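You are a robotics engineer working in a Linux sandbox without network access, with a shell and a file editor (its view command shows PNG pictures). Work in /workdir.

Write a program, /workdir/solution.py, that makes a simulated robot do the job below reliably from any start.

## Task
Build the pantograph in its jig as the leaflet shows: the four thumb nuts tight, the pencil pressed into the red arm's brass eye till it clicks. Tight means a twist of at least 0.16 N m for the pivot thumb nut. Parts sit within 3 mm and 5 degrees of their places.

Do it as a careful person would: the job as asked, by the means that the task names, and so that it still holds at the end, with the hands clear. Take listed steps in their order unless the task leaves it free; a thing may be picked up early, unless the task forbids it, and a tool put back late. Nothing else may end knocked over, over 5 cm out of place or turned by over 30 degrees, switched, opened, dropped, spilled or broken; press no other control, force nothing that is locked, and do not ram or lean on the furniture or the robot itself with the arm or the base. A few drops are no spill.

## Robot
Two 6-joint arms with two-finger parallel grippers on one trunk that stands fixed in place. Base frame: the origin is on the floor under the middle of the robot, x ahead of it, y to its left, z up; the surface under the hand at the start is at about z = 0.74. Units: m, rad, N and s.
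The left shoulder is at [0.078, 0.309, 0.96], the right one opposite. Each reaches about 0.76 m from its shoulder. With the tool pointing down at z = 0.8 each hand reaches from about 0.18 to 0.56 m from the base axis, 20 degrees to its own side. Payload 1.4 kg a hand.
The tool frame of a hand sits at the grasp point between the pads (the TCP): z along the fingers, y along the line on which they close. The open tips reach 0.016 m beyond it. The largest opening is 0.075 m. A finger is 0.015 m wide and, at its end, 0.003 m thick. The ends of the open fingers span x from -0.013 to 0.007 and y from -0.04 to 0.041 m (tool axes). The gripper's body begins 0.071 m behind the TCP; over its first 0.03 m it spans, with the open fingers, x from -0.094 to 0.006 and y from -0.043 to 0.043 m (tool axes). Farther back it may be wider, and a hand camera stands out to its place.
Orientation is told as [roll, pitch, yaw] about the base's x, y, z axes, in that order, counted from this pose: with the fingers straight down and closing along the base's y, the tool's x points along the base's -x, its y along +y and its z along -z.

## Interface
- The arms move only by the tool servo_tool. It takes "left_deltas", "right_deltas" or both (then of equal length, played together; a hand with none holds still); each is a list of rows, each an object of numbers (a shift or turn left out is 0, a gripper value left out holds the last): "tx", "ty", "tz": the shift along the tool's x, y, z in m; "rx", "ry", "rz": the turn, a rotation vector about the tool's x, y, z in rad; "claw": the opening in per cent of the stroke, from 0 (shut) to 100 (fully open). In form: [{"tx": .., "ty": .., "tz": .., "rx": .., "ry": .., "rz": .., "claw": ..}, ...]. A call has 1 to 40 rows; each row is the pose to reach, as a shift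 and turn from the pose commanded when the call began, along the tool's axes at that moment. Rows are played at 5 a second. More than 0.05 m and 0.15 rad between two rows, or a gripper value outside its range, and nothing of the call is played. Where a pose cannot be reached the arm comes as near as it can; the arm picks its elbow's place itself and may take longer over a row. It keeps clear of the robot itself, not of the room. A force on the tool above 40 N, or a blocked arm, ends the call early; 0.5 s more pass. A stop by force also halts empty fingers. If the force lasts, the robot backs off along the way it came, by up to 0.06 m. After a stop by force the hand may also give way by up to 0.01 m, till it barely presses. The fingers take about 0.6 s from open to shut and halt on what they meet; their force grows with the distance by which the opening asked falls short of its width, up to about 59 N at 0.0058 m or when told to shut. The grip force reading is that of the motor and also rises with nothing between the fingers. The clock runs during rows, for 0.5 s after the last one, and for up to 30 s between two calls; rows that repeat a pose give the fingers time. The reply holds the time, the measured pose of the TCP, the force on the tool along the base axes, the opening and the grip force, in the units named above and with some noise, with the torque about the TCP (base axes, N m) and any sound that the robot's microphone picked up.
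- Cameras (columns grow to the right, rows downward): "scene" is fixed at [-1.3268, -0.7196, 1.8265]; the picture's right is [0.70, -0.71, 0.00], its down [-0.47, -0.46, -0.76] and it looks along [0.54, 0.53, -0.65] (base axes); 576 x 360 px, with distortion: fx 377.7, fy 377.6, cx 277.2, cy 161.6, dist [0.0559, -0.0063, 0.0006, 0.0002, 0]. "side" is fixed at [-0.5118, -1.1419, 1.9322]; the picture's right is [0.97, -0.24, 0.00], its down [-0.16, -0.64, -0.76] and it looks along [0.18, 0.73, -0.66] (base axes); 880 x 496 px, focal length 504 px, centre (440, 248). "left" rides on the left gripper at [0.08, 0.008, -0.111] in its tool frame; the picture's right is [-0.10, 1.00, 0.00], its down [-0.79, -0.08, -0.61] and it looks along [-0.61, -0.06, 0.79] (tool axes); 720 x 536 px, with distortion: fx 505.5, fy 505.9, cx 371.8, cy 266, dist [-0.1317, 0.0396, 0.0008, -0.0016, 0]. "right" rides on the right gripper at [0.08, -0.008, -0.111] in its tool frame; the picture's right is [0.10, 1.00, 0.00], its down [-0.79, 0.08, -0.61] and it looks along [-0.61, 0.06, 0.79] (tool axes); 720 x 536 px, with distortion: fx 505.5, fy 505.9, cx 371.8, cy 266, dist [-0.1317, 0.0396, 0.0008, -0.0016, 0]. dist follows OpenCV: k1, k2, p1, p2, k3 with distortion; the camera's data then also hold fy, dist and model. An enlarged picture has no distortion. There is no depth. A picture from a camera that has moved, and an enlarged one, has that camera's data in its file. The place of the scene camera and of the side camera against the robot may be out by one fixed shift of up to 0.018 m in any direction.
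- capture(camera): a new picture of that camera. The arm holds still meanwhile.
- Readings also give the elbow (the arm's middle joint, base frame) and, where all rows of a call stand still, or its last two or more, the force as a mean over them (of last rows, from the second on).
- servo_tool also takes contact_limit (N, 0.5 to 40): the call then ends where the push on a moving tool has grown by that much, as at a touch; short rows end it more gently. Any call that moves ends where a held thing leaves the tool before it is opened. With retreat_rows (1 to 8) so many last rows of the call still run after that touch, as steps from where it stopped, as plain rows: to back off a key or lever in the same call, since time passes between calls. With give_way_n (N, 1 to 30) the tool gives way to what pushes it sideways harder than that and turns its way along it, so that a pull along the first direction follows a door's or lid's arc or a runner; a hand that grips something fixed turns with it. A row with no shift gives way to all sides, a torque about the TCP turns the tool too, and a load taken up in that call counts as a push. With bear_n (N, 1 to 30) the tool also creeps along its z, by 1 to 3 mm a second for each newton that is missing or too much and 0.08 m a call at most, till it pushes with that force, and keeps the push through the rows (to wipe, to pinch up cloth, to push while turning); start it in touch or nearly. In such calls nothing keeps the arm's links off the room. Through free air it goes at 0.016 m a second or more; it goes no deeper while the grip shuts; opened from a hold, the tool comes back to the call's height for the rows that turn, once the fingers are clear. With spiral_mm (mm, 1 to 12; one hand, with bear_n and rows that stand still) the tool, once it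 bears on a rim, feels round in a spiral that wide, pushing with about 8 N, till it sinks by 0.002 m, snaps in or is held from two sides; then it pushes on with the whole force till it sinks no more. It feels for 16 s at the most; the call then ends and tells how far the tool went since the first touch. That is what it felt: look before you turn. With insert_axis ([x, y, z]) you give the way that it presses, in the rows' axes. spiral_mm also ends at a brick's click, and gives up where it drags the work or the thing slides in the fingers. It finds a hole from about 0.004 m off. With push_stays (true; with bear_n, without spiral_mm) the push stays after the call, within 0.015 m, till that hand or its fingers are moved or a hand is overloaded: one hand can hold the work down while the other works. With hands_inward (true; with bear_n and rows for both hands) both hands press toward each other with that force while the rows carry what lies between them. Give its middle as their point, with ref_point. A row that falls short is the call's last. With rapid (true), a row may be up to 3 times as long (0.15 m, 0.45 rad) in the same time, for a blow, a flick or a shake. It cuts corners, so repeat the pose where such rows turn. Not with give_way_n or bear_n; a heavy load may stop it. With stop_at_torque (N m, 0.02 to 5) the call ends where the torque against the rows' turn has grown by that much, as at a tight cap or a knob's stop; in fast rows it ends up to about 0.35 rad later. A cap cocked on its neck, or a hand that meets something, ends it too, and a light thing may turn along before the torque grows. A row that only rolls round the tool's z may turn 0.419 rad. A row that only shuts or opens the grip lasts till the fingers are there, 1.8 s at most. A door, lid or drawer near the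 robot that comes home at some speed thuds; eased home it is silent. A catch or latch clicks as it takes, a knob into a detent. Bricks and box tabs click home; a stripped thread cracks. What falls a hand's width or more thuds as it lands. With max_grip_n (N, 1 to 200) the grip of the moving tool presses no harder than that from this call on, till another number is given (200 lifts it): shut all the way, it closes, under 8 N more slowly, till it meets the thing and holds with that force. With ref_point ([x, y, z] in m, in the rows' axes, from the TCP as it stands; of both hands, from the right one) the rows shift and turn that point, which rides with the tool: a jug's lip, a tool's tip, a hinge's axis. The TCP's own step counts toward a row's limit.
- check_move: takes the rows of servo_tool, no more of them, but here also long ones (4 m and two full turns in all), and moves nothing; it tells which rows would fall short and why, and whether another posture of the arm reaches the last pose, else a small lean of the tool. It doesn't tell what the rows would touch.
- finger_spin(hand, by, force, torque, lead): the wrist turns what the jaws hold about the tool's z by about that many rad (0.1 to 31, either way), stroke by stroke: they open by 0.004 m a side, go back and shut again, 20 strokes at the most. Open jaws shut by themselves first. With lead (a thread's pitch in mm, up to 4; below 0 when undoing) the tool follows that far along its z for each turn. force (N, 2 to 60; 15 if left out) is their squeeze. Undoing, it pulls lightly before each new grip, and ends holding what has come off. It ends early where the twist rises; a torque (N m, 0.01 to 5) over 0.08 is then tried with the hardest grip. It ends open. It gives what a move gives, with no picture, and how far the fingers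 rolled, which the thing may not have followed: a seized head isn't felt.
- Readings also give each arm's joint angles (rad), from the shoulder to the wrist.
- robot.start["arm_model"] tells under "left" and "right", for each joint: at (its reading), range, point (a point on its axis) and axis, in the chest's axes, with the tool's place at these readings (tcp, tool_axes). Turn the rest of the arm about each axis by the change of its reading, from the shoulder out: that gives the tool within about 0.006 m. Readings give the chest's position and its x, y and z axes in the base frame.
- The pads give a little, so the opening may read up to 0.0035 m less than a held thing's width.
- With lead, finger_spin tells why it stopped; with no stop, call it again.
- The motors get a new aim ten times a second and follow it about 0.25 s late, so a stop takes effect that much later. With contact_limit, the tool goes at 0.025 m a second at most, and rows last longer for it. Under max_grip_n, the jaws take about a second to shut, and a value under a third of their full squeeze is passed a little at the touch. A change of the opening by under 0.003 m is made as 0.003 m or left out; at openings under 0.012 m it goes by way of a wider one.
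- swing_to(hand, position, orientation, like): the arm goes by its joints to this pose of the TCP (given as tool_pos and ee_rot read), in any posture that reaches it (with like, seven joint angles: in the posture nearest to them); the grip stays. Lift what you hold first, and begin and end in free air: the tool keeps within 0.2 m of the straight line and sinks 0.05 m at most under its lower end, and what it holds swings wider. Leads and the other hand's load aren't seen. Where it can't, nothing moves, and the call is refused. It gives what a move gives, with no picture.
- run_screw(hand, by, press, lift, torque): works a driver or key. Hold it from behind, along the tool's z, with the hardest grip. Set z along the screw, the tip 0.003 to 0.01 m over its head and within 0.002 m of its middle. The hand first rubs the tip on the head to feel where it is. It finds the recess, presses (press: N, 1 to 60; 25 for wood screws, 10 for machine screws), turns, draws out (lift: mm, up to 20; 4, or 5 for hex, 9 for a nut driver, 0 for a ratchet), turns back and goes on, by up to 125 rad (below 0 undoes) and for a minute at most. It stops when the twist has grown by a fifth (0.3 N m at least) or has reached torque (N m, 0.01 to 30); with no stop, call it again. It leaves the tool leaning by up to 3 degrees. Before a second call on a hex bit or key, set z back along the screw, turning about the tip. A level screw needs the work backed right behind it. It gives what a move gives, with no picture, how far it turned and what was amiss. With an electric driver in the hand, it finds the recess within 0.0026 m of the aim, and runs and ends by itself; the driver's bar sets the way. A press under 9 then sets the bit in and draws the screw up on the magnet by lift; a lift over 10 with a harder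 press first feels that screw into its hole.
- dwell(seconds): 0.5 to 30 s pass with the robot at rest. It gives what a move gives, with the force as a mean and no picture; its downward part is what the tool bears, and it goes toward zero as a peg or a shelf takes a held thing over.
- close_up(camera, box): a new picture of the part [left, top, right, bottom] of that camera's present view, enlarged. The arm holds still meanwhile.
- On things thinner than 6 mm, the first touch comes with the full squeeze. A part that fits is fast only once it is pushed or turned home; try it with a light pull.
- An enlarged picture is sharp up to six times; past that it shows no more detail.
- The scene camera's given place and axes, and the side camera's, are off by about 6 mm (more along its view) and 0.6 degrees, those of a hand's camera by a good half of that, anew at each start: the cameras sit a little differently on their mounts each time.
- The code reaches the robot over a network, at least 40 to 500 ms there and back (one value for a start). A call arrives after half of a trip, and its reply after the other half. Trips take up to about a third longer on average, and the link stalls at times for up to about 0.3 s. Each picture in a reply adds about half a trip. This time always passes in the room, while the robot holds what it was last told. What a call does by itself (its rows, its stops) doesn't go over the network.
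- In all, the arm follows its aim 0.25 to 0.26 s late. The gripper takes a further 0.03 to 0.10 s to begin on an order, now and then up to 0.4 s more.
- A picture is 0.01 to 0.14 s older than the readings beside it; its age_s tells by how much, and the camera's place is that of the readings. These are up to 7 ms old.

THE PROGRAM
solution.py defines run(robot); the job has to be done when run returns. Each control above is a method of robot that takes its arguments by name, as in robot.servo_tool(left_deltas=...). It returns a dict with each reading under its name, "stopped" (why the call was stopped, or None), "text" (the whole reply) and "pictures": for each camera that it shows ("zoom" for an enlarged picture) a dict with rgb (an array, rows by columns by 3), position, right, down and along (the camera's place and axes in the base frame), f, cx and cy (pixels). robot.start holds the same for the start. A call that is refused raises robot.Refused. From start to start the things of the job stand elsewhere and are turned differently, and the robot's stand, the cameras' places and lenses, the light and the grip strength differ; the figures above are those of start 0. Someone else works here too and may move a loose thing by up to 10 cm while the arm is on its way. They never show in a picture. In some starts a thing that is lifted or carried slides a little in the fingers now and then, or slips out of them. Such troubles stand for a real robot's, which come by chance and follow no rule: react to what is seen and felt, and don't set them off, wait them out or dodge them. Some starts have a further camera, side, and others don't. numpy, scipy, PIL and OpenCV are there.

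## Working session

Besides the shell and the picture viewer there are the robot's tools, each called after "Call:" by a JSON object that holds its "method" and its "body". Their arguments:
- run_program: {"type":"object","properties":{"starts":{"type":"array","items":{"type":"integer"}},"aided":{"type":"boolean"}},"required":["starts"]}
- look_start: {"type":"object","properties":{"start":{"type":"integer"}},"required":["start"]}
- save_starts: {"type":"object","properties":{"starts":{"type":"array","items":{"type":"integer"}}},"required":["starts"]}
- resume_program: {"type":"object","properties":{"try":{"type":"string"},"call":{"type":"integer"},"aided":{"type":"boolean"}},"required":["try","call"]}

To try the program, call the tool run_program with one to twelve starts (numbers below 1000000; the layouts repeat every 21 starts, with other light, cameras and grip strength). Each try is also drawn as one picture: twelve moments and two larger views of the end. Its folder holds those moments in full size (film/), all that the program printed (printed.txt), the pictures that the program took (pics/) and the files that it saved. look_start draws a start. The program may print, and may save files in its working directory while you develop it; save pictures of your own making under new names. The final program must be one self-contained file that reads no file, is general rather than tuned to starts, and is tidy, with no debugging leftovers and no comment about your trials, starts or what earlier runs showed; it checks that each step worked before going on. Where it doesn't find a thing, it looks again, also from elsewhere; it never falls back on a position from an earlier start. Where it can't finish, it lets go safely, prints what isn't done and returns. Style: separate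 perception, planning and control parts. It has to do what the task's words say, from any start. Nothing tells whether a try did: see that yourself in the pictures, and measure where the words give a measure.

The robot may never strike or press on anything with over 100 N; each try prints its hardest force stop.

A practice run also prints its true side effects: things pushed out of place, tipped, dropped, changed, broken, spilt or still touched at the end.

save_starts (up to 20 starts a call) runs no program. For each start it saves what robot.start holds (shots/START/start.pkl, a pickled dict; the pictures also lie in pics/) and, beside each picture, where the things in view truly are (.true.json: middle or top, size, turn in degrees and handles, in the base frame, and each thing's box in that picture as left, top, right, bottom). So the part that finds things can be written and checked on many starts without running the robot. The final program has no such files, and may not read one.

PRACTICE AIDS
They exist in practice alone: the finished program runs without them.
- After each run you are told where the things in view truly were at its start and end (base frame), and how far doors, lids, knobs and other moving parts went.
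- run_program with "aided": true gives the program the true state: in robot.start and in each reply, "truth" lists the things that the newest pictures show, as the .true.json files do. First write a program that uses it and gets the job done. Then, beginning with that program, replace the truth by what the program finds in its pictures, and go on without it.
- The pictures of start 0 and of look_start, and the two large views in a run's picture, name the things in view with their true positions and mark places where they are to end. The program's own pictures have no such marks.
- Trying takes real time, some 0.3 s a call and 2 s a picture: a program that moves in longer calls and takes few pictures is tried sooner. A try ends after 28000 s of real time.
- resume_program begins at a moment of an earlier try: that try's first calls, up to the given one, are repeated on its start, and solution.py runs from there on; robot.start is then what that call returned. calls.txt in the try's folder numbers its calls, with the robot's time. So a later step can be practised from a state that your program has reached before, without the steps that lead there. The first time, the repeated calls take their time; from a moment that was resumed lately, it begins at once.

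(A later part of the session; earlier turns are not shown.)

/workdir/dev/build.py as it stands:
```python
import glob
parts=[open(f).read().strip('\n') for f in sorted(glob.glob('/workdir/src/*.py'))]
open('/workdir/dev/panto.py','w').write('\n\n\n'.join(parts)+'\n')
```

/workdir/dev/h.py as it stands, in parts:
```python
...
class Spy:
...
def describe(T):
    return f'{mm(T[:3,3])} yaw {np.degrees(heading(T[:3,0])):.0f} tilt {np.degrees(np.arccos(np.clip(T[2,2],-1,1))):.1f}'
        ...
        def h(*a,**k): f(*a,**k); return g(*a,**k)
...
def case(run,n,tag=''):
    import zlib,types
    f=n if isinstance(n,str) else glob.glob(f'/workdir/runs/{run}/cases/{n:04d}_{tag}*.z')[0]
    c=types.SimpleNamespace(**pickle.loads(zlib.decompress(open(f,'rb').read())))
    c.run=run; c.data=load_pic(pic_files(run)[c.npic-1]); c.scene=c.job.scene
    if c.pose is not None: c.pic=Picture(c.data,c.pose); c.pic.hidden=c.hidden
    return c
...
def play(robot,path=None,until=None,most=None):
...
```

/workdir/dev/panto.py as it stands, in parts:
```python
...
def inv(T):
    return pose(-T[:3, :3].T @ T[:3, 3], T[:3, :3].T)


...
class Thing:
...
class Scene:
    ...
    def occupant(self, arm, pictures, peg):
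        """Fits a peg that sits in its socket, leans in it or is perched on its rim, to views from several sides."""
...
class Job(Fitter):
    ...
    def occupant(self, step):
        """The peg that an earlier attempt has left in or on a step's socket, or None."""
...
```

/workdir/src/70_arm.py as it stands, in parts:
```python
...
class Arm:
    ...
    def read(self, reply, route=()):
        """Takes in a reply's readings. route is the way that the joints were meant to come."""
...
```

```bash
cd /workdir; cat src/90_job.py
```

```text
# ----------------------------------------------------------------------------
# The job: the leaflet's steps, each one checked, and what is done when one goes wrong
# ----------------------------------------------------------------------------

MOST_FAILURES = 10
SEATED_WITHIN = 0.002


def kinds_for(step):
    return ("pencil in stand", "pencil") if step.kind == "pencil" else (step.kind,)


class Job(Fitter):
    def __init__(self, robot):
        super().__init__(robot)
        self.setbacks = (Trouble, robot.Refused)
        self.ready, self.done, self.failures = False, set(), Counter()
        self.last_place = None

    def first_move(self, thing, step):
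        """The first move that brings a part to its place, or a rough pinch where it is hard to grasp, or None."""
        move = plan_move(self.scene, self.arms, thing, self.scene.jig @ step.place)
        if thing.kind not in BARS and (move is None or move.strain > AWKWARD):
            pinch = plan_pinch(self.scene, self.arms, thing)
            if pinch and (move is None or pinch.strain < move.strain):
                return pinch
        return move

    def choose(self, step):
        """The loose part that is best taken for a step."""
        def enough():
            return self.scene.loose(*kinds_for(step))

        def cost(thing):
            move = plan_move(self.scene, self.arms, thing, self.scene.jig @ step.place)
            return (move.cost if move else 2 * AWKWARD) - 12 * min(thing.score, 0.7)

        if not enough() and self.last_place is not None:
            self.seek(kinds_like(step.kind), self.last_place, enough)
        if not enough():
            self.survey(self.arms, kinds_like(step.kind), enough)
        if not enough():
            raise Trouble(f"no {step.kind} is found")
        return min(enough(), key=cost) if len(enough()) > 1 else enough()[0]

    def find(self, step):
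        """Chooses a part, and makes sure by a close look that it lies where it is thought to. Tells it and its first move."""
        checked = []
        for _ in range(8):
            thing = self.choose(step)
            move, self.last_place = self.first_move(thing, step), thing.middle
            if thing in checked:
                return thing, move
            if move:
                checked += [thing] + self.inspect(move.arm, thing, thing.pose @ move.grasp.tool)
            else:
                checked += [thing] + self.inspect(self.nearest_arm(thing.middle), thing)
        raise Trouble(f"no {step.kind} is found")

    def occupant(self, step):
        """The peg that an earlier attempt has left in or on a step's socket, or None."""
        if step.kind not in PEGS or not self.failures[step.name]:
            return None
        peg = Thing(step.kind, self.scene.jig @ step.place)
        arm = self.nearest_arm(peg.middle)
        pictures = list(self.views_of(arm, peg, peg.pose, (0, 0.6, -0.6)))
        return self.scene.occupant(arm, pictures, peg) if pictures else None

    def fetch(self, step):
        """Brings a part over its place, by way of the jig where it has to be taken anew."""
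        occupant = self.occupant(step)
        for _ in range(6):
            thing, move = (occupant, self.first_move(occupant, step)) if occupant else self.find(step)
            occupant = None
            drag = plan_drag(self.scene, self.arms, thing) if move is None or move.strain > AWKWARD + 3 else None
            if drag:
                self.drag(thing, drag)
                continue
            if move is None:
                self.scene.doubt(thing)
                break
            self.pick(thing, move)
            if move.goal is None:
                self.set_down(move.arm)
                continue
            self.carry(move.arm, move.goal)
            if move.final:
                return move
            self.lay_down(move.arm, move.goal)
            self.let_go(move.arm)
        raise Trouble(f"the {step.kind} cannot be brought to its place")

    def height_in_place(self, arm, thing, step):
        """How far a thing stands above its place, or None if it is not seen there from any of three sides.

        A peg that leans toward the camera looks much like an upright one, so a poor sight of it needs a second one.
        """
        place = nearest_alike(thing.kind, self.scene.jig @ step.place, thing.pose)
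        heights = []
        for picture in self.views_of(arm, thing, place, (None, 0.55, -0.55)):
            fit = self.scene.measure_seated(picture, thing, place)
            off = apply(fit.pose - place, thing.shape.middle)
            if fit.support > 0.6 and fit.count > 20 and norm(off[:2]) < 0.003 and off[2] > -0.003:
                if thing.kind not in PEGS or fit.support > 0.8 or any(abs(off[2] - height) < 0.003 for height in heights):
                    thing.pose = shifted(place, Z * off[2])
                    return off[2]
                heights.append(off[2])
        return None

    def confirm(self, arm, thing, step):
        """Makes sure by sight that a thing sits in its place. One that hangs part way down is pressed home."""
        height = self.height_in_place(arm, thing, step)
        if height is not None and SEATED_WITHIN < height < (np.inf if step.studs else 0.0065):
            holes = [apply(inv(thing.pose) @ self.scene.jig, SEAT[stud])[0] for stud in step.studs]
            for x in [hole - np.copysign(0.03, hole) for hole in holes] or [0]:
                arm = self.press(apply(thing.pose, (x, 0, thing.shape.corners[:, 2].max())))
            height = self.height_in_place(arm, thing, step)
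        if height is None or height > SEATED_WITHIN + 0.001:
            thing.seat = None
            if thing.kind in BARS:
                self.find_anew(thing)
            raise Trouble(f"the {thing.kind} does not sit in its place")
        thing.pose, thing.seat = shifted(thing.pose, -Z * height), step.name

    def perform(self, step):
        {"pencil": self.fit_pencil, "thumb nut": self.fit_nut, "joint": self.bed_down}.get(step.kind, self.fit_part)(step)
        self.done.add(step.name)

    def place(self, step):
        """Puts a part in its place, unless it is there already. Tells the part, and a hand that is near it."""
        thing = self.scene.seated(step.name)
        if thing:
            return thing, self.nearest_arm(thing.middle)
        move = self.fetch(step)
        thing = move.arm.held
        if step.studs:
            self.thread(move.arm, move.goal, step.studs)
        else:
            self.plug(move.arm, move.goal)
        thing.seat = step.name
        self.let_go(move.arm)
        return thing, move.arm

    def clear_socket(self, step):
        """Takes away an arm that has come to lie over a peg's place."""
        for bar in self.scene.loose(*BARS):
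            over = abs(apply(inv(bar.pose) @ self.scene.jig, SEAT[step.name])[:2]) < bar.shape.pieces[0].half[:2] + 0.016
            move = over.all() and plan_move(self.scene, self.arms, bar, bar.pose)
            if move:
                self.pick(bar, move)
                self.set_down(move.arm)

    def fit_part(self, step):
        if step.kind in PEGS:
            self.clear_socket(step)
        thing, arm = self.place(step)
        self.confirm(arm, thing, step)

    def fit_nut(self, step):
        """A nut is lifted again only if it is seen perched on the stud's tip, as it may have caught the thread."""
        nut, arm = self.place(step)
        height = self.height_in_place(arm, nut, step)
        if height is None:
            self.scene.doubt(nut)
        elif height > THREAD_LENGTH + 0.0035:
            nut.seat = None
            raise Trouble("the nut is not on its stud")
        arm = self.tighten(nut, self.scene.jig @ step.place)
        if not self.is_down(arm, nut, step) and not self.is_down(self.press_nut(nut), nut, step):
            raise Trouble("the nut is not down on the arms")

    def is_down(self, arm, nut, step):
        height = self.height_in_place(arm, nut, step)
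        return height is not None and height < SEATED_WITHIN + 0.0005

    def press_nut(self, nut):
        return self.press(apply(nut.pose, Z * NUT_HEIGHT))

    def fit_pencil(self, step):
        """A pencil that already stands in the eye is not lifted again, as the whole frame might come with it."""
        pencil = self.scene.seated(step.name)
        if pencil:
            move = plan_move(self.scene, self.arms, pencil, pencil.pose)
            if move is None:
                raise Trouble("no hand can press the pencil")
            self.take_hold(pencil, move)
        else:
            move = self.fetch(step)
            pencil = move.arm.held
            self.enter_eye(move.arm, move.goal)
        pencil.seat = step.name
        with self.frame_held_down(move.arm):
            clicked = self.press_home(move.arm, move.goal)
        if not clicked:
            self.confirm(move.arm, pencil, step)
            raise Trouble("the pencil does not click in")

    @contextlib.contextmanager
    def frame_held_down(self, busy):
        """A push on the eye levers the frame up, so the left hand leans on the left joint while the right one is busy."""
        right, left = self.arms
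        plan = plan_press(self.scene, [left], apply(self.scene.seated("left nut").pose, Z * NUT_HEIGHT))
        helping = busy is right and plan is not None
        if helping:
            self.lean_on(plan, 10)
        yield
        if helping:
            left.rise(HOVER)

    def bed_down(self, step):
        """Presses a joint into its socket, out of which the pencil's push may have levered it."""
        nut_step = next(other for other in NUT_STEPS if other.studs == step.studs)
        nut = self.scene.seated(nut_step.name)
        if not self.is_down(self.press_nut(nut), nut, nut_step):
            raise Trouble("the joint does not go down in its socket")

    def regroup(self, step):
        """After a setback: gets the hands empty and clear, and finds what has fallen."""
        if step.kind in BARS:
            self.scene.astray.add(step.kind)
            self.reopen_posts(step)
        for arm in self.arms:
            if not arm.parked:
                arm.troubles.append(arm.pose)
            if arm.held and arm.held.seat is None and arm.empty:
                self.recover_fallen(arm, step)
            else:
                self.release(arm)

    def reopen_posts(self, step):
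        """An arm that did not go on may have disturbed its posts, so those that are still bare are checked again."""
        covered = {stud for group in LEAFLET for other in group if other.name in self.done for stud in other.studs}
        self.done -= set(step.studs) - covered

    def find_anew(self, thing):
        """Forgets where a thing was, and searches for it round there."""
        self.scene.things.remove(thing)
        self.scene.astray.add(thing.kind)
        self.last_place, count = thing.middle * (1, 1, 0) + Z * TABLE, len(self.scene.loose(thing.kind))
        self.seek(kinds_like(thing.kind), self.last_place, lambda: len(self.scene.loose(thing.kind)) > count)

    def release(self, arm):
        if arm.held is None:
            if arm.pose[2, 3] < CRUISE:
                arm.rise(HOVER, opening=arm.opening + FINGER_ROOM, fingers_first=True)
        elif arm.held.seat or arm.empty:
            self.let_go(arm)
        else:
            self.set_down(arm)

    def recover_fallen(self, arm, step):
        """Finds what has slipped out of a hand. Over its place, it may have fallen into it."""
        thing, arm.held = arm.held, None
        arm.rise(0.03, opening=STROKE)
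        near = thing.kind == step.kind and norm(apply(self.scene.jig @ step.place - thing.pose, thing.shape.middle)) < 0.06
        if near and self.height_in_place(arm, thing, step) is not None:
            thing.seat = step.name
        else:
            self.find_anew(thing)

    def set_down(self, arm):
        arm.rise(0.03, 0.008)
        goal = plan_set_down(self.scene, arm)
        if goal is None:
            goal = self.origins[arm.held.kind]
        self.carry(arm, goal)
        self.lay_down(arm, goal)
        self.let_go(arm)

    def next_step(self):
        """The step of the leaflet's first unfinished picture that has failed least."""
        for group in LEAFLET:
            steps = [step for step in group if step.name not in self.done]
            if steps:
                return min(steps, key=lambda step: self.failures[step.name] // 2)
        return None

    def build(self):
        upset = None
        while (step := self.next_step()) and self.failures[step.name] < MOST_FAILURES:
            try:
                if upset:
                    self.regroup(upset)
                    upset = None
                elif not self.ready:
                    self.prepare()
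                    self.ready = True
                else:
                    self.perform(step)
            except self.setbacks as setback:
                print(f"{step.name}: {setback}")
                self.failures[step.name] += 1
                upset = step

    def withdraw(self):
        for arm in self.arms:
            for action in (self.release, self.park):
                try:
                    action(arm)
                except self.setbacks as setback:
                    print(f"withdrawing the {arm.name} arm: {setback}")


def run(robot):
    job = Job(robot)
    job.build()
    job.withdraw()
    undone = [step.name for group in LEAFLET for step in group if step.name not in job.done]
    print("Not done: " + ", ".join(undone) if undone else "The pantograph is built.")
```

```bash
cd /workdir; python dev/build.py; cat > /tmp/oc.py <<'E'
exec(open('/workdir/dev/h.py').read())
import time
cs=[case('049_start55',n,'seated') for n in (134,137,140)]
c=cs[0]; c.scene.astray=set()
peg=Thing(c.thing.kind,c.T)
c.scene.things=[t for t in c.scene.things if t is not c.thing]
t=time.time()
r=c.scene.occupant(c.job.arms[0],[x.pic for x in cs],peg)
print(r and describe(inv(c.scene.jig)@r.pose),time.time()-t)
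E
python /tmp/oc.py; cat > solution.py <<'E'
exec(open('/workdir/dev/h.py').read())
def run(robot): play(robot, most=6)
E
df -h /workdir | tail -1
```

```text
[106.6  88.1 -15. ] yaw 180 tilt 8.6 2.098518133163452
/dev/vda        252G  7.6G   74G  10% /
```

Call:
{"method": "run_program", "body": {"starts": [70,71,72,73,74,75,76,77,78,79,80,81]}}

```text
start 70: the program ran to its end; ended at 1800 s after 873 calls; force stops 0; side effects: none; picture: runs/050_start70/film.png
truly, at the start (base frame, m): pivot post middle [0.355, -0.392, 0.767], turned -41.0 degrees; tracer post middle [0.694, -0.36, 0.749], turned -59.0 degrees; pivot post middle [0.359, -0.301, 0.767], turned 150.0 degrees; pivot post middle [0.676, -0.27, 0.767], turned -115.0 degrees; anchor block middle [0.492, -0.446, 0.763], turned 133.0 degrees; anchor arm middle [0.39, 0.278, 0.759], turned 167.0 degrees; link arm middle [0.399, 0.317, 0.759], turned 167.0 degrees; pencil arm middle [0.408, 0.356, 0.759], turned 167.0 degrees; link arm middle [0.416, 0.395, 0.759], turned 167.0 degrees; pivot thumb nut middle [0.303, -0.37, 0.747], turned 109.0 degrees; pivot thumb nut middle [0.308, -0.282, 0.747], turned -30.0 degrees; pivot thumb nut middle [0.609, -0.438, 0.747], turned -117.0 degrees; pivot thumb nut middle [0.403, -0.278, 0.747], turned 173.0 degrees; pantograph pencil middle [0.416, -0.453, 0.783], turned -67.0 degrees; arm rest middle [0.403, 0.337, 0.748], turned -103.0 degrees; brass thumb nut middle [0.355, 0.56, 0.747], turned -90.0 degrees
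truly, at the end (base frame, m): pivot post middle [0.557, -0.02, 0.771], turned -1.0 degrees; tracer post middle [0.343, -0.02, 0.771], turned 88.0 degrees; pivot post middle [0.45, 0.07, 0.771], turned -92.0 degrees; pivot post middle [0.45, -0.11, 0.771], turned -92.0 degrees; anchor block middle [0.343, 0.16, 0.767], turned -180.0 degrees; anchor arm middle [0.45, 0.07, 0.777], turned 140.0 degrees; link arm middle [0.397, -0.065, 0.777], turned 140.0 degrees; pencil arm middle [0.451, -0.11, 0.783], turned -140.0 degrees; link arm middle [0.396, 0.025, 0.783], turned -140.0 degrees; pivot thumb nut middle [0.45, 0.07, 0.793], turned -179.0 degrees; pivot thumb nut middle [0.45, -0.11, 0.793], turned -55.0 degrees; pivot thumb nut middle [0.343, -0.02, 0.793], turned -98.0 degrees; pivot thumb nut middle [0.557, -0.02, 0.793], turned 163.0 degrees; pantograph pencil middle [0.343, -0.2, 0.786], turned -15.0 degrees; side upright middle [0.46, 0.585, 0.845], turned -90.0 degrees; pencil stand middle [0.417, -0.453, 0.762], turned -67.0 degrees
                                                                                                                                                                                                                                                                                                                                                                                                                                                                                                                                                                                                                                                                                                                                                                                                                                                                                                                                                                                                                                                                                                                                                                                                                                                                                                                                                                                       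                                                                                                                                                                                                                                                                                                                                                                                                                                                                                                                                                                                                                                                                                                                                                                                                                                                                                                                                                                                                                                                                                                                                                                       RESULT 1800s {'far nut': 1} undone []

start 71: the program ran to its end; ended at 2161 s after 1008 calls; force stops 0; side effects: none; picture: runs/050_start71/film.png
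truly, at the start (base frame, m): pivot post middle [0.394, -0.133, 0.767], turned 61.0 degrees; tracer post middle [0.482, -0.271, 0.749], turned 35.0 degrees; pivot post middle [0.444, -0.238, 0.767], turned -90.0 degrees; pivot post middle [0.751, 0.095, 0.767], turned -173.0 degrees; anchor block middle [0.376, -0.014, 0.763], turned -18.0 degrees; anchor arm middle [0.472, 0.417, 0.759], turned 156.0 degrees; link arm middle [0.488, 0.454, 0.759], turned 156.0 degrees; pencil arm middle [0.505, 0.49, 0.759], turned 156.0 degrees; link arm middle [0.521, 0.526, 0.759], turned 156.0 degrees; pivot thumb nut middle [0.442, -0.289, 0.747], turned -10.0 degrees; pivot thumb nut middle [0.714, -0.108, 0.747], turned -71.0 degrees; pivot thumb nut middle [0.752, -0.304, 0.747], turned -10.0 degrees; pivot thumb nut middle [0.402, -0.204, 0.747], turned 68.0 degrees; pantograph pencil middle [0.6, -0.309, 0.783], turned -94.0 degrees; arm rest middle [0.497, 0.472, 0.748], turned -114.0 degrees; brass thumb nut middle [0.455, 0.71, 0.747], turned -90.0 degrees
truly, at the end (base frame, m): pivot post middle [0.657, 0.13, 0.771], turned 88.0 degrees; tracer post middle [0.443, 0.13, 0.771], turned -2.0 degrees; pivot post middle [0.55, 0.22, 0.771], turned -1.0 degrees; pivot post middle [0.55, 0.04, 0.771], turned 179.0 degrees; anchor block middle [0.443, 0.31, 0.767], turned 0.0 degrees; anchor arm middle [0.55, 0.22, 0.777], turned 140.0 degrees; link arm middle [0.497, 0.085, 0.777], turned 140.0 degrees; pencil arm middle [0.55, 0.04, 0.783], turned -140.0 degrees; link arm middle [0.496, 0.175, 0.783], turned -140.0 degrees; pivot thumb nut middle [0.55, 0.22, 0.793], turned -35.0 degrees; pivot thumb nut middle [0.55, 0.04, 0.793], turned -92.0 degrees; pivot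 thumb nut middle [0.443, 0.13, 0.793], turned -54.0 degrees; pivot thumb nut middle [0.657, 0.13, 0.793], turned 96.0 degrees; pantograph pencil middle [0.443, -0.051, 0.786], turned -56.0 degrees; arm rest middle [0.497, 0.472, 0.748], turned -114.0 degrees; brass thumb nut middle [0.455, 0.71, 0.747], turned -90.0 degrees
                                                                                                                                                                                                                                                                                                                                                                                                                                                                                                                                                                                                                                                                                                                                                                                                                                                                                                                                                                                                                                                                                                                                                                                                                                                                                                                                                                                                                                                                                                                                                                                                                                                                                                                                                                                                                                                                                                                                                                                                                                                                                                                                                         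                                                                                                                                                                                                                                                                                                                                                                                                      RESULT 2160s {'pencil': 1} undone []

start 72: the program ran to its end; ended at 1681 s after 932 calls; force stops 0; side effects: none; picture: runs/050_start72/film.png
truly, at the start (base frame, m): pivot post middle [0.607, -0.375, 0.767], turned 165.0 degrees; tracer post middle [0.627, -0.1, 0.749], turned 140.0 degrees; pivot post middle [0.415, -0.362, 0.767], turned 0.0 degrees; pivot post middle [0.6, -0.274, 0.767], turned 135.0 degrees; anchor block middle [0.675, -0.414, 0.763], turned 47.0 degrees; anchor arm middle [0.565, 0.248, 0.759], turned 176.0 degrees; link arm middle [0.568, 0.288, 0.759], turned 176.0 degrees; pencil arm middle [0.571, 0.328, 0.759], turned 176.0 degrees; link arm middle [0.574, 0.368, 0.759], turned 176.0 degrees; pivot thumb nut middle [0.361, -0.334, 0.747], turned -49.0 degrees; pivot thumb nut middle [0.535, -0.269, 0.747], turned 131.0 degrees; pivot thumb nut middle [0.497, -0.454, 0.747], turned 129.0 degrees; pivot thumb nut middle [0.302, -0.287, 0.747], turned -157.0 degrees; pantograph pencil middle [0.354, -0.424, 0.783], turned -117.0 degrees; brass thumb nut middle [0.355, 0.56, 0.747], turned -90.0 degrees; side upright middle [0.46, 0.585, 0.845], turned -90.0 degrees
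truly, at the end (base frame, m): pivot post middle [0.45, 0.07, 0.771], turned -92.0 degrees; tracer post middle [0.343, -0.02, 0.771], turned 88.0 degrees; pivot post middle [0.557, -0.02, 0.771], turned 0.0 degrees; pivot post middle [0.45, -0.11, 0.771], turned 88.0 degrees; anchor block middle [0.343, 0.16, 0.767], turned -180.0 degrees; anchor arm middle [0.45, 0.07, 0.777], turned 140.0 degrees; link arm middle [0.397, 0.025, 0.783], turned -140.0 degrees; pencil arm middle [0.45, -0.11, 0.783], turned -140.0 degrees; link arm middle [0.397, -0.065, 0.777], turned 140.0 degrees; pivot thumb nut middle [0.45, 0.07, 0.793], turned -56.0 degrees; pivot thumb nut middle [0.343, -0.02, 0.793], turned 86.0 degrees; pivot thumb nut middle [0.557, -0.02, 0.793], turned 131.0 degrees; pivot thumb nut middle [0.45, -0.11, 0.793], turned -145.0 degrees; pantograph pencil middle [0.343, -0.2, 0.786], turned -75.0 degrees; pencil stand middle [0.353, -0.424, 0.762], turned -117.0 degrees; side upright middle [0.46, 0.585, 0.845], turned -90.0 degrees
                                                                                                                                                                                                                                                                                                                                                                                                                                                                                                                                                                                                                                                                                                                                                                                                                                                                                                                                                                                                                                                                                                                                                                                                                                                                                                                                                                                          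                                                                                                                                                                                                                                                                                                                                                                                                                                                                                                                                                                                                                                                                                                                                                                                                                                                                                                                                                                                                                                                                                                                                                                                RESULT 1681s {} undone []

start 73: the program ran to its end; ended at 2308 s after 1156 calls; force stops 0; side effects: pg nut2 on the floor; picture: runs/050_start73/film.png
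truly, at the start (base frame, m): pivot post middle [0.78, -0.371, 0.767], turned -22.0 degrees; tracer post middle [0.697, 0.041, 0.749], turned -76.0 degrees; pivot post middle [0.516, -0.224, 0.767], turned -85.0 degrees; pivot post middle [0.419, -0.369, 0.767], turned 92.0 degrees; anchor block middle [0.338, -0.303, 0.763], turned 96.0 degrees; anchor arm middle [0.519, 0.315, 0.759], turned -165.0 degrees; link arm middle [0.508, 0.353, 0.759], turned -165.0 degrees; pencil arm middle [0.498, 0.392, 0.759], turned -165.0 degrees; link arm middle [0.488, 0.431, 0.759], turned -165.0 degrees; pivot thumb nut middle [0.672, -0.148, 0.747], turned 137.0 degrees; pivot thumb nut middle [0.367, -0.376, 0.747], turned 158.0 degrees; pivot thumb nut middle [0.344, -0.145, 0.747], turned 52.0 degrees; pivot thumb nut middle [0.347, -0.246, 0.747], turned -165.0 degrees; pantograph pencil middle [0.42, -0.277, 0.783], turned -63.0 degrees; pencil stand middle [0.42, -0.277, 0.762], turned -63.0 degrees; arm rest middle [0.503, 0.373, 0.748], turned -75.0 degrees
truly, at the end (base frame, m): pivot post middle [0.5, -0.06, 0.771], turned -1.0 degrees; tracer post middle [0.393, 0.03, 0.771], turned -2.0 degrees; pivot post middle [0.5, 0.12, 0.771], turned -92.0 degrees; pivot post middle [0.608, 0.03, 0.771], turned 90.0 degrees; anchor block middle [0.393, 0.209, 0.767], turned 180.0 degrees; anchor arm middle [0.5, 0.119, 0.777], turned 140.0 degrees; link arm middle [0.446, 0.075, 0.783], turned -140.0 degrees; pencil arm middle [0.499, -0.06, 0.783], turned -141.0 degrees; link arm middle [0.446, -0.015, 0.777], turned 140.0 degrees; pivot thumb nut middle [0.5, -0.06, 0.793], turned 125.0 degrees; pivot thumb nut middle [0.5, 0.12, 0.793], turned -171.0 degrees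; pivot thumb nut middle [0.374, -0.012, 0.007], turned 116.0 degrees; pivot thumb nut middle [0.608, 0.03, 0.793], turned -175.0 degrees; pantograph pencil middle [0.42, -0.277, 0.783], turned -63.0 degrees; brass thumb nut middle [0.405, 0.61, 0.747], turned -90.0 degrees; pencil stand middle [0.42, -0.277, 0.762], turned -63.0 degrees
                                                                                                                                                                                                                                                                                                                                                                                                                                                                                                                                                                                                                                                                                                                                                                                                                                                                                                                                                                                                                                                                                                                                                                                                                                                                                                                                                                                                                                                                                                                                                                                                                                                                                                                                                                                                                                                                                                                                                                                                                                                                                                                                            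                                                                                                                                                                                                                                                                                                 RESULT 2308s {'tracer': 4, 'yellow arm': 1, 'tracer nut': 6} undone ['tracer nut', 'pencil', 'far joint', 'left joint', 'right joint', 'tracer joint']

start 74: the program ran to its end; ended at 1955 s after 919 calls; force stops 0; side effects: none; picture: runs/050_start74/film.png
truly, at the start (base frame, m): pivot post middle [0.637, -0.311, 0.767], turned 28.0 degrees; tracer post middle [0.403, -0.407, 0.749], turned 107.0 degrees; pivot post middle [0.547, -0.3, 0.767], turned -58.0 degrees; pivot post middle [0.607, -0.354, 0.767], turned -5.0 degrees; anchor block middle [0.378, -0.344, 0.763], turned 76.0 degrees; anchor arm middle [0.457, 0.206, 0.759], turned -165.0 degrees; link arm middle [0.447, 0.244, 0.759], turned -165.0 degrees; pencil arm middle [0.436, 0.283, 0.759], turned -165.0 degrees; link arm middle [0.425, 0.321, 0.759], turned -165.0 degrees; pivot thumb nut middle [0.653, -0.107, 0.747], turned -59.0 degrees; pivot thumb nut middle [0.311, -0.425, 0.747], turned 75.0 degrees; pivot thumb nut middle [0.66, -0.461, 0.747], turned -64.0 degrees; pivot thumb nut middle [0.454, -0.313, 0.747], turned 153.0 degrees; pantograph pencil middle [0.41, -0.518, 0.783], turned -75.0 degrees; side upright middle [0.46, 0.535, 0.845], turned -90.0 degrees; brass thumb nut middle [0.355, 0.51, 0.747], turned -90.0 degrees
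truly, at the end (base frame, m): pivot post middle [0.45, -0.16, 0.771], turned -2.0 degrees; tracer post middle [0.343, -0.07, 0.771], turned 88.0 degrees; pivot post middle [0.45, 0.02, 0.771], turned -2.0 degrees; pivot post middle [0.557, -0.07, 0.771], turned 0.0 degrees; anchor block middle [0.343, 0.11, 0.767], turned 180.0 degrees; anchor arm middle [0.45, 0.02, 0.777], turned 140.0 degrees; link arm middle [0.396, -0.114, 0.777], turned 140.0 degrees; pencil arm middle [0.45, -0.161, 0.783], turned -140.0 degrees; link arm middle [0.396, -0.025, 0.783], turned -140.0 degrees; pivot thumb nut middle [0.343, -0.07, 0.793], turned -84.0 degrees; pivot thumb nut middle [0.557, -0.07, 0.793], turned 118.0 degrees; pivot thumb nut middle [0.45, -0.16, 0.793], turned -72.0 degrees; pivot thumb nut middle [0.45, 0.02, 0.793], turned 84.0 degrees; pantograph pencil middle [0.343, -0.252, 0.786], turned -45.0 degrees; side upright middle [0.46, 0.535, 0.845], turned -90.0 degrees; brass thumb nut middle [0.355, 0.51, 0.747], turned -90.0 degrees
                                                                                                                                                                                                                                                                                                                                                                                                                                                                                                                                                                                                                                                                                                                                                                                                                                                                                                                                                                                                                                                                                                                                                                                                                                                                                                                                                                                         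                                                                                                                                                                                                                                                                                                                                                                                                                                                                                                                                                                                                                                                                                                                                                                                                                                                                                                                                                                                                                                                                                                                                                                  RESULT 1954s {'yellow arm': 1} undone []

start 75: the program ran to its end; ended at 1736 s after 926 calls; force stops 0; side effects: none; picture: runs/050_start75/film.png
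truly, at the start (base frame, m): pivot post middle [0.767, -0.308, 0.767], turned 129.0 degrees; tracer post middle [0.448, -0.417, 0.749], turned 22.0 degrees; pivot post middle [0.381, -0.317, 0.767], turned 100.0 degrees; pivot post middle [0.485, -0.479, 0.767], turned 120.0 degrees; anchor block middle [0.331, -0.045, 0.763], turned 68.0 degrees; anchor arm middle [0.468, 0.269, 0.759], turned 169.0 degrees; link arm middle [0.475, 0.309, 0.759], turned 169.0 degrees; pencil arm middle [0.482, 0.348, 0.759], turned 169.0 degrees; link arm middle [0.489, 0.387, 0.759], turned 169.0 degrees; pivot thumb nut middle [0.736, -0.242, 0.747], turned -97.0 degrees; pivot thumb nut middle [0.333, -0.364, 0.747], turned -48.0 degrees; pivot thumb nut middle [0.36, -0.269, 0.747], turned -162.0 degrees; pivot thumb nut middle [0.363, -0.448, 0.747], turned -165.0 degrees; pantograph pencil middle [0.429, -0.475, 0.783], turned -93.0 degrees; arm rest middle [0.478, 0.328, 0.748], turned -101.0 degrees; brass thumb nut middle [0.405, 0.56, 0.747], turned -90.0 degrees
truly, at the end (base frame, m): pivot post middle [0.5, -0.11, 0.771], turned 178.0 degrees; tracer post middle [0.393, -0.02, 0.771], turned -2.0 degrees; pivot post middle [0.607, -0.02, 0.771], turned 89.0 degrees; pivot post middle [0.5, 0.07, 0.771], turned 179.0 degrees; anchor block middle [0.392, 0.16, 0.767], turned 180.0 degrees; anchor arm middle [0.5, 0.07, 0.777], turned 140.0 degrees; link arm middle [0.447, -0.065, 0.777], turned 140.0 degrees; pencil arm middle [0.501, -0.11, 0.783], turned -140.0 degrees; link arm middle [0.446, 0.025, 0.783], turned -140.0 degrees; pivot thumb nut middle [0.393, -0.02, 0.793], turned -111.0 degrees; pivot thumb nut middle [0.5, -0.11, 0.793], turned 174.0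 degrees; pivot thumb nut middle [0.5, 0.07, 0.793], turned 155.0 degrees; pivot thumb nut middle [0.607, -0.02, 0.793], turned -138.0 degrees; pantograph pencil middle [0.394, -0.2, 0.786], turned -45.0 degrees; pencil stand middle [0.428, -0.475, 0.762], turned -93.0 degrees; side upright middle [0.51, 0.585, 0.845], turned -90.0 degrees
                                                                                                                                                                                                                                                                                                                                                                                                                                                                                                                                                                                                                                                                                                                                                                                                                                                                                                                                                                                                                                                                                                                                                                                                                                                                                                                                                                                                                                                                                                                                                                                                                                                                                                                                                                                                                                                                                                                                                                                                                                                                                                                                          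                                                                                                                                                                                                                                                                                                                                                                                                     RESULT 1736s {'anchor': 1, 'right nut': 3} undone []

start 76: the program ran to its end; ended at 2647 s after 1391 calls; force stops 0; side effects: none; picture: runs/050_start76/film.png
truly, at the start (base frame, m): pivot post middle [0.295, 0.211, 0.767], turned 26.0 degrees; tracer post middle [0.62, 0.128, 0.749], turned 130.0 degrees; pivot post middle [0.324, -0.029, 0.767], turned 92.0 degrees; pivot post middle [0.438, -0.023, 0.767], turned 64.0 degrees; anchor block middle [0.292, 0.03, 0.763], turned 148.0 degrees; anchor arm middle [0.49, 0.489, 0.759], turned 180.0 degrees; link arm middle [0.49, 0.529, 0.759], turned 180.0 degrees; pencil arm middle [0.491, 0.569, 0.759], turned 180.0 degrees; link arm middle [0.491, 0.609, 0.759], turned 180.0 degrees; pivot thumb nut middle [0.272, -0.049, 0.747], turned 65.0 degrees; pivot thumb nut middle [0.367, -0.03, 0.747], turned -177.0 degrees; pivot thumb nut middle [0.5, -0.014, 0.747], turned 59.0 degrees; pivot thumb nut middle [0.64, -0.041, 0.747], turned 72.0 degrees; pantograph pencil middle [0.401, -0.101, 0.783], turned -119.0 degrees; pencil stand middle [0.401, -0.101, 0.762], turned -119.0 degrees; post holder middle [0.515, -0.105, 0.749], turned -90.0 degrees
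truly, at the end (base frame, m): pivot post middle [0.45, 0.14, 0.771], turned 88.0 degrees; tracer post middle [0.343, 0.23, 0.771], turned 88.0 degrees; pivot post middle [0.45, 0.32, 0.771], turned -92.0 degrees; pivot post middle [0.557, 0.23, 0.771], turned 89.0 degrees; anchor block middle [0.343, 0.41, 0.767], turned 180.0 degrees; anchor arm middle [0.45, 0.32, 0.777], turned 140.0 degrees; link arm middle [0.397, 0.275, 0.783], turned -140.0 degrees; pencil arm middle [0.45, 0.139, 0.783], turned -140.0 degrees; link arm middle [0.396, 0.185, 0.777], turned 140.0 degrees; pivot thumb nut middle [0.45, 0.32, 0.793], turned 36.0 degrees; pivot thumb nut middle [0.557, 0.23, 0.793], turned -168.0 degrees; pivot thumb nut middle [0.45, 0.14, 0.793], turned 63.0 degrees; pivot thumb nut middle [0.343, 0.23, 0.793], turned 70.0 degrees; pantograph pencil middle [0.342, 0.05, 0.786], turned -90.0 degrees; arm rest middle [0.49, 0.549, 0.748], turned -90.0 degrees
                                                                                                                                                                                                                                                                                                                                                                                                                                                                                                                                                                                                                                                                                                                                                                                                                                                                                                                                                                                                                                                                                                                                                                                                                                                                                                                                                                                                                                                                          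                                                                                                                                                                                                                                                                                                                                                                                                                                                                                                                                                                                                                                                                                                                                                                                                                                                                                                                                                                                                                                                              RESULT 2647s {'left': 3, 'right': 1, 'tracer': 5} undone []

start 77: the program ran to its end; ended at 548 s after 358 calls; force stops 0; side effects: pg pencil arm is still touched; picture: runs/050_start77/film.png
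truly, at the start (base frame, m): pivot post middle [0.571, -0.171, 0.749], turned -6.0 degrees; tracer post middle [0.449, -0.206, 0.749], turned -156.0 degrees; pivot post middle [0.649, -0.06, 0.767], turned 32.0 degrees; pivot post middle [0.466, -0.302, 0.767], turned 149.0 degrees; anchor block middle [0.647, -0.35, 0.763], turned -44.0 degrees; anchor arm middle [0.456, 0.368, 0.759], turned 155.0 degrees; link arm middle [0.473, 0.404, 0.759], turned 155.0 degrees; pencil arm middle [0.49, 0.441, 0.759], turned 155.0 degrees; link arm middle [0.507, 0.477, 0.759], turned 155.0 degrees; pivot thumb nut middle [0.402, -0.309, 0.747], turned 32.0 degrees; pivot thumb nut middle [0.322, -0.177, 0.747], turned -136.0 degrees; pivot thumb nut middle [0.465, -0.178, 0.747], turned -89.0 degrees; pivot thumb nut middle [0.444, -0.361, 0.747], turned -55.0 degrees; pantograph pencil middle [0.574, -0.37, 0.783], turned -71.0 degrees; arm rest middle [0.481, 0.422, 0.748], turned -115.0 degrees; post holder middle [0.565, -0.255, 0.749], turned -90.0 degrees
truly, at the end (base frame, m): pivot post middle [0.5, 0.17, 0.771], turned 90.0 degrees; tracer post middle [0.392, 0.08, 0.771], turned 0.0 degrees; pivot post middle [0.5, -0.01, 0.771], turned 90.0 degrees; pivot post middle [0.607, 0.08, 0.771], turned -180.0 degrees; anchor block middle [0.393, 0.26, 0.767], turned 89.0 degrees; anchor arm middle [0.5, 0.17, 0.777], turned 140.0 degrees; link arm middle [0.446, 0.035, 0.777], turned 140.0 degrees; pencil arm middle [0.497, -0.017, 0.827], turned -141.0 degrees; link arm middle [0.507, 0.477, 0.759], turned 155.0 degrees; pivot thumb nut middle [0.402, -0.309, 0.747], turned 32.0 degrees; pivot thumb nut middle [0.322, -0.177, 0.747], turned -136.0 degrees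; pivot thumb nut middle [0.465, -0.178, 0.747], turned -89.0 degrees; pivot thumb nut middle [0.444, -0.361, 0.747], turned -55.0 degrees; pantograph pencil middle [0.572, -0.371, 0.783], turned -71.0 degrees; post holder middle [0.565, -0.255, 0.749], turned -90.0 degrees; leaflet middle [0.841, 0.167, 0.873], turned -91.0 degrees
                                                                                                                                                                                                                                                                                                                                                                                                                                                                                                                                                                                                                                                                                                                                                                                                                                                                                                                                                                                                                                                                                                                                                                                                                                                                                                                                                                                                                                                                                                                                                                                                                                                                                                                                                                                                                                                                                                                                                                                                                                                                                                                                                 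                                                                                                                                                                                                                                                                    RESULT 548s {'left': 2} undone ['red arm', 'upper link', 'far nut', 'left nut', 'right nut', 'tracer nut', 'pencil', 'far joint', 'left joint', 'right joint', 'tracer joint']

start 78: the program ran to its end; ended at 1770 s after 930 calls; force stops 0; side effects: none; picture: runs/050_start78/film.png
truly, at the start (base frame, m): pivot post middle [0.594, -0.315, 0.767], turned -171.0 degrees; tracer post middle [0.508, -0.157, 0.749], turned -19.0 degrees; pivot post middle [0.518, -0.123, 0.767], turned 115.0 degrees; pivot post middle [0.43, -0.225, 0.767], turned 42.0 degrees; anchor block middle [0.376, 0.023, 0.763], turned -146.0 degrees; anchor arm middle [0.492, 0.425, 0.759], turned -158.0 degrees; link arm middle [0.478, 0.462, 0.759], turned -158.0 degrees; pencil arm middle [0.463, 0.499, 0.759], turned -158.0 degrees; link arm middle [0.448, 0.536, 0.759], turned -158.0 degrees; pivot thumb nut middle [0.625, -0.121, 0.747], turned -177.0 degrees; pivot thumb nut middle [0.389, -0.141, 0.747], turned -46.0 degrees; pivot thumb nut middle [0.382, -0.32, 0.747], turned -51.0 degrees; pivot thumb nut middle [0.473, -0.164, 0.747], turned -112.0 degrees; pantograph pencil middle [0.495, -0.265, 0.783], turned -55.0 degrees; pencil stand middle [0.495, -0.265, 0.762], turned -55.0 degrees; arm rest middle [0.47, 0.48, 0.748], turned -68.0 degrees
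truly, at the end (base frame, m): pivot post middle [0.55, 0.04, 0.771], turned 179.0 degrees; tracer post middle [0.443, 0.13, 0.771], turned -1.0 degrees; pivot post middle [0.657, 0.13, 0.771], turned 178.0 degrees; pivot post middle [0.55, 0.22, 0.771], turned 88.0 degrees; anchor arm middle [0.55, 0.219, 0.777], turned 140.0 degrees; link arm middle [0.496, 0.085, 0.777], turned 140.0 degrees; pencil arm middle [0.55, 0.04, 0.783], turned -140.0 degrees; link arm middle [0.496, 0.175, 0.783], turned -140.0 degrees; pivot thumb nut middle [0.443, 0.13, 0.793], turned 162.0 degrees; pivot thumb nut middle [0.657, 0.13, 0.793], turned -55.0 degrees; pivot thumb nut middle [0.55, 0.04, 0.793], turned -61.0 degrees; pivot thumb nut middle [0.55, 0.22, 0.793], turned -105.0 degrees; pantograph pencil middle [0.443, -0.05, 0.786], turned -30.0 degrees; arm rest middle [0.47, 0.48, 0.748], turned -68.0 degrees; pencil stand middle [0.495, -0.265, 0.762], turned -55.0 degrees; brass thumb nut middle [0.455, 0.71, 0.747], turned -90.0 degrees
                                                                                                                                                                                                                                                                                                                                                                                                                                                                                                                                                                                                                                                                                                                                                                                                                                                                                                                                                                                                                                                                                                                                                                                                                                                                                                                                                                                                 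                                                                                                                                                                                                                                                                                                                                                                                                                                                                                                                                                                                                                                                                                                                                                                                                                                                                                                                                                                                                                                                                                                                                                RESULT 1770s {'tracer': 1, 'far nut': 1} undone []

start 79: the program ran to its end; ended at 1821 s after 897 calls; force stops 0; side effects: none; picture: runs/050_start79/film.png
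truly, at the start (base frame, m): pivot post middle [0.698, -0.228, 0.767], turned 150.0 degrees; tracer post middle [0.492, -0.327, 0.749], turned 33.0 degrees; pivot post middle [0.371, -0.276, 0.767], turned 12.0 degrees; pivot post middle [0.45, -0.2, 0.767], turned 124.0 degrees; anchor block middle [0.328, 0.027, 0.763], turned 15.0 degrees; anchor arm middle [0.548, 0.398, 0.759], turned -151.0 degrees; link arm middle [0.529, 0.433, 0.759], turned -151.0 degrees; pencil arm middle [0.51, 0.468, 0.759], turned -151.0 degrees; link arm middle [0.491, 0.503, 0.759], turned -151.0 degrees; pivot thumb nut middle [0.427, -0.348, 0.747], turned 132.0 degrees; pivot thumb nut middle [0.347, -0.374, 0.747], turned -159.0 degrees; pivot thumb nut middle [0.363, -0.226, 0.747], turned -111.0 degrees; pivot thumb nut middle [0.559, -0.339, 0.747], turned -57.0 degrees; pantograph pencil middle [0.438, -0.276, 0.783], turned -112.0 degrees; pencil stand middle [0.438, -0.276, 0.762], turned -112.0 degrees; arm rest middle [0.519, 0.45, 0.748], turned -61.0 degrees
truly, at the end (base frame, m): pivot post middle [0.5, -0.01, 0.771], turned 179.0 degrees; tracer post middle [0.393, 0.08, 0.771], turned -2.0 degrees; pivot post middle [0.5, 0.17, 0.771], turned 89.0 degrees; pivot post middle [0.607, 0.08, 0.771], turned 179.0 degrees; anchor block middle [0.393, 0.26, 0.767], turned 0.0 degrees; anchor arm middle [0.5, 0.17, 0.777], turned 140.0 degrees; link arm middle [0.446, 0.035, 0.777], turned 140.0 degrees; pencil arm middle [0.499, -0.01, 0.783], turned -140.0 degrees; link arm middle [0.446, 0.125, 0.783], turned -140.0 degrees; pivot thumb nut middle [0.5, 0.17, 0.793], turned 136.0 degrees; pivot thumb nut middle [0.5, -0.01, 0.793], turned -120.0 degrees; pivot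 thumb nut middle [0.607, 0.08, 0.793], turned -95.0 degrees; pivot thumb nut middle [0.393, 0.08, 0.793], turned -32.0 degrees; pantograph pencil middle [0.392, -0.1, 0.786], turned -90.0 degrees; pencil stand middle [0.438, -0.276, 0.762], turned -112.0 degrees; arm rest middle [0.519, 0.45, 0.748], turned -61.0 degrees
                                                                                                                                                                                                                                                                                                                                                                                                                                                                                                                                                                                                                                                                                                                                                                                                                                                                                                                                                                                                                                                                                                                                                                                                                                                                                                                                                                                                                                                                                                                                                                                                                                                                                                                                                                                                                                                                                                                                                                                                                                                                                                                                                            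                                                                                                                                                                                                                                                                                                                                                                                                     RESULT 1821s {'left': 1} undone []

start 80: the program ran to its end; ended at 2015 s after 932 calls; force stops 0; side effects: none; picture: runs/050_start80/film.png
truly, at the start (base frame, m): pivot post middle [0.685, 0.012, 0.767], turned 95.0 degrees; tracer post middle [0.29, 0.102, 0.749], turned 172.0 degrees; pivot post middle [0.634, 0.375, 0.749], turned -85.0 degrees; pivot post middle [0.408, -0.098, 0.767], turned 59.0 degrees; anchor block middle [0.321, 0.04, 0.763], turned -19.0 degrees; anchor arm middle [0.393, 0.634, 0.759], turned -170.0 degrees; link arm middle [0.386, 0.673, 0.759], turned -170.0 degrees; pencil arm middle [0.379, 0.713, 0.759], turned -170.0 degrees; link arm middle [0.371, 0.752, 0.759], turned -170.0 degrees; pivot thumb nut middle [0.41, 0.029, 0.747], turned -169.0 degrees; pivot thumb nut middle [0.454, 0.079, 0.747], turned -70.0 degrees; pivot thumb nut middle [0.632, 0.177, 0.747], turned -99.0 degrees; pivot thumb nut middle [0.524, -0.133, 0.747], turned -86.0 degrees; pantograph pencil middle [0.331, -0.035, 0.783], turned -111.0 degrees; pencil stand middle [0.331, -0.035, 0.762], turned -111.0 degrees; post holder middle [0.515, -0.005, 0.749], turned -90.0 degrees
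truly, at the end (base frame, m): pivot post middle [0.45, 0.42, 0.771], turned 178.0 degrees; tracer post middle [0.343, 0.33, 0.771], turned 88.0 degrees; pivot post middle [0.45, 0.24, 0.771], turned -92.0 degrees; pivot post middle [0.557, 0.33, 0.771], turned 88.0 degrees; anchor block middle [0.343, 0.51, 0.767], turned 0.0 degrees; anchor arm middle [0.45, 0.419, 0.777], turned 140.0 degrees; link arm middle [0.396, 0.285, 0.777], turned 140.0 degrees; pencil arm middle [0.449, 0.24, 0.783], turned -140.0 degrees; link arm middle [0.396, 0.374, 0.783], turned -140.0 degrees; pivot thumb nut middle [0.557, 0.33, 0.793], turned -166.0 degrees; pivot thumb nut middle [0.45, 0.42, 0.793], turned -14.0 degrees; pivot thumb nut middle [0.45, 0.24, 0.793], turned -134.0 degrees; pivot thumb nut middle [0.343, 0.33, 0.793], turned -26.0 degrees; pantograph pencil middle [0.342, 0.15, 0.786], turned -90.0 degrees; arm rest middle [0.382, 0.693, 0.748], turned -80.0 degrees
                                                                                                                                                                                                                                                                                                                                                                                                                                                                                                                                                                                                                                                                                                                                                                                                                                                                                                                                                                                                                                                                                                                                                                                                                                                                                                                                                                                                                                                                     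                                                                                                                                                                                                                                                                                                                                                                                                                                                                                                                                                                                                                                                                                                                                                                                                                                                                                                                                                                                                                                                                          RESULT 2015s {'lower link': 1, 'right': 1} undone []

start 81: the program ran to its end; ended at 2081 s after 987 calls; force stops 0; side effects: none; picture: runs/050_start81/film.png
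truly, at the start (base frame, m): pivot post middle [0.658, -0.327, 0.767], turned 127.0 degrees; tracer post middle [0.603, -0.177, 0.749], turned 158.0 degrees; pivot post middle [0.414, -0.198, 0.749], turned -7.0 degrees; pivot post middle [0.691, 0.073, 0.767], turned 85.0 degrees; anchor block middle [0.335, -0.03, 0.763], turned 151.0 degrees; anchor arm middle [0.5, 0.381, 0.759], turned 173.0 degrees; link arm middle [0.505, 0.42, 0.759], turned 173.0 degrees; pencil arm middle [0.51, 0.46, 0.759], turned 173.0 degrees; link arm middle [0.515, 0.5, 0.759], turned 173.0 degrees; pivot thumb nut middle [0.384, -0.207, 0.747], turned -139.0 degrees; pivot thumb nut middle [0.418, -0.275, 0.747], turned 65.0 degrees; pivot thumb nut middle [0.504, -0.364, 0.747], turned -24.0 degrees; pivot thumb nut middle [0.466, -0.248, 0.747], turned 170.0 degrees; pantograph pencil middle [0.56, -0.361, 0.783], turned -92.0 degrees; arm rest middle [0.507, 0.44, 0.748], turned -97.0 degrees; brass thumb nut middle [0.405, 0.66, 0.747], turned -90.0 degrees
truly, at the end (base frame, m): pivot post middle [0.607, 0.08, 0.771], turned -180.0 degrees; tracer post middle [0.393, 0.08, 0.771], turned -2.0 degrees; pivot post middle [0.5, -0.01, 0.771], turned 90.0 degrees; pivot post middle [0.5, 0.17, 0.771], turned 88.0 degrees; anchor block middle [0.393, 0.26, 0.767], turned -180.0 degrees; anchor arm middle [0.5, 0.17, 0.777], turned 140.0 degrees; link arm middle [0.447, 0.035, 0.777], turned 140.0 degrees; pencil arm middle [0.5, -0.01, 0.783], turned -140.0 degrees; link arm middle [0.446, 0.125, 0.783], turned -140.0 degrees; pivot thumb nut middle [0.607, 0.08, 0.793], turned -115.0 degrees; pivot thumb nut middle [0.393, 0.08, 0.793], turned 76.0 degrees; pivot thumb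 nut middle [0.5, 0.17, 0.793], turned -24.0 degrees; pivot thumb nut middle [0.485, -0.02, 0.793], turned 54.0 degrees; pantograph pencil middle [0.56, -0.361, 0.783], turned -92.0 degrees; arm rest middle [0.507, 0.44, 0.748], turned -97.0 degrees; brass thumb nut middle [0.405, 0.66, 0.747], turned -90.0 degrees
                                                                                                                                                                                                                                                                                                                                                                                                                                                                                                                                                                                                                                                                                                                                                                                                                                                                                                                                                                                                                                                                                                                                                                                                                                                                                                                                                                                                                                                                                                                                                                                                                                                                                                                                                                                                                                                                                                                                                                                                                                                                                                                                                                   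                                                                                                                                                                                                                                                                                             RESULT 2081s {'tracer': 1, 'right nut': 6} undone ['right nut', 'pencil', 'far joint', 'left joint', 'right joint', 'tracer joint']
```

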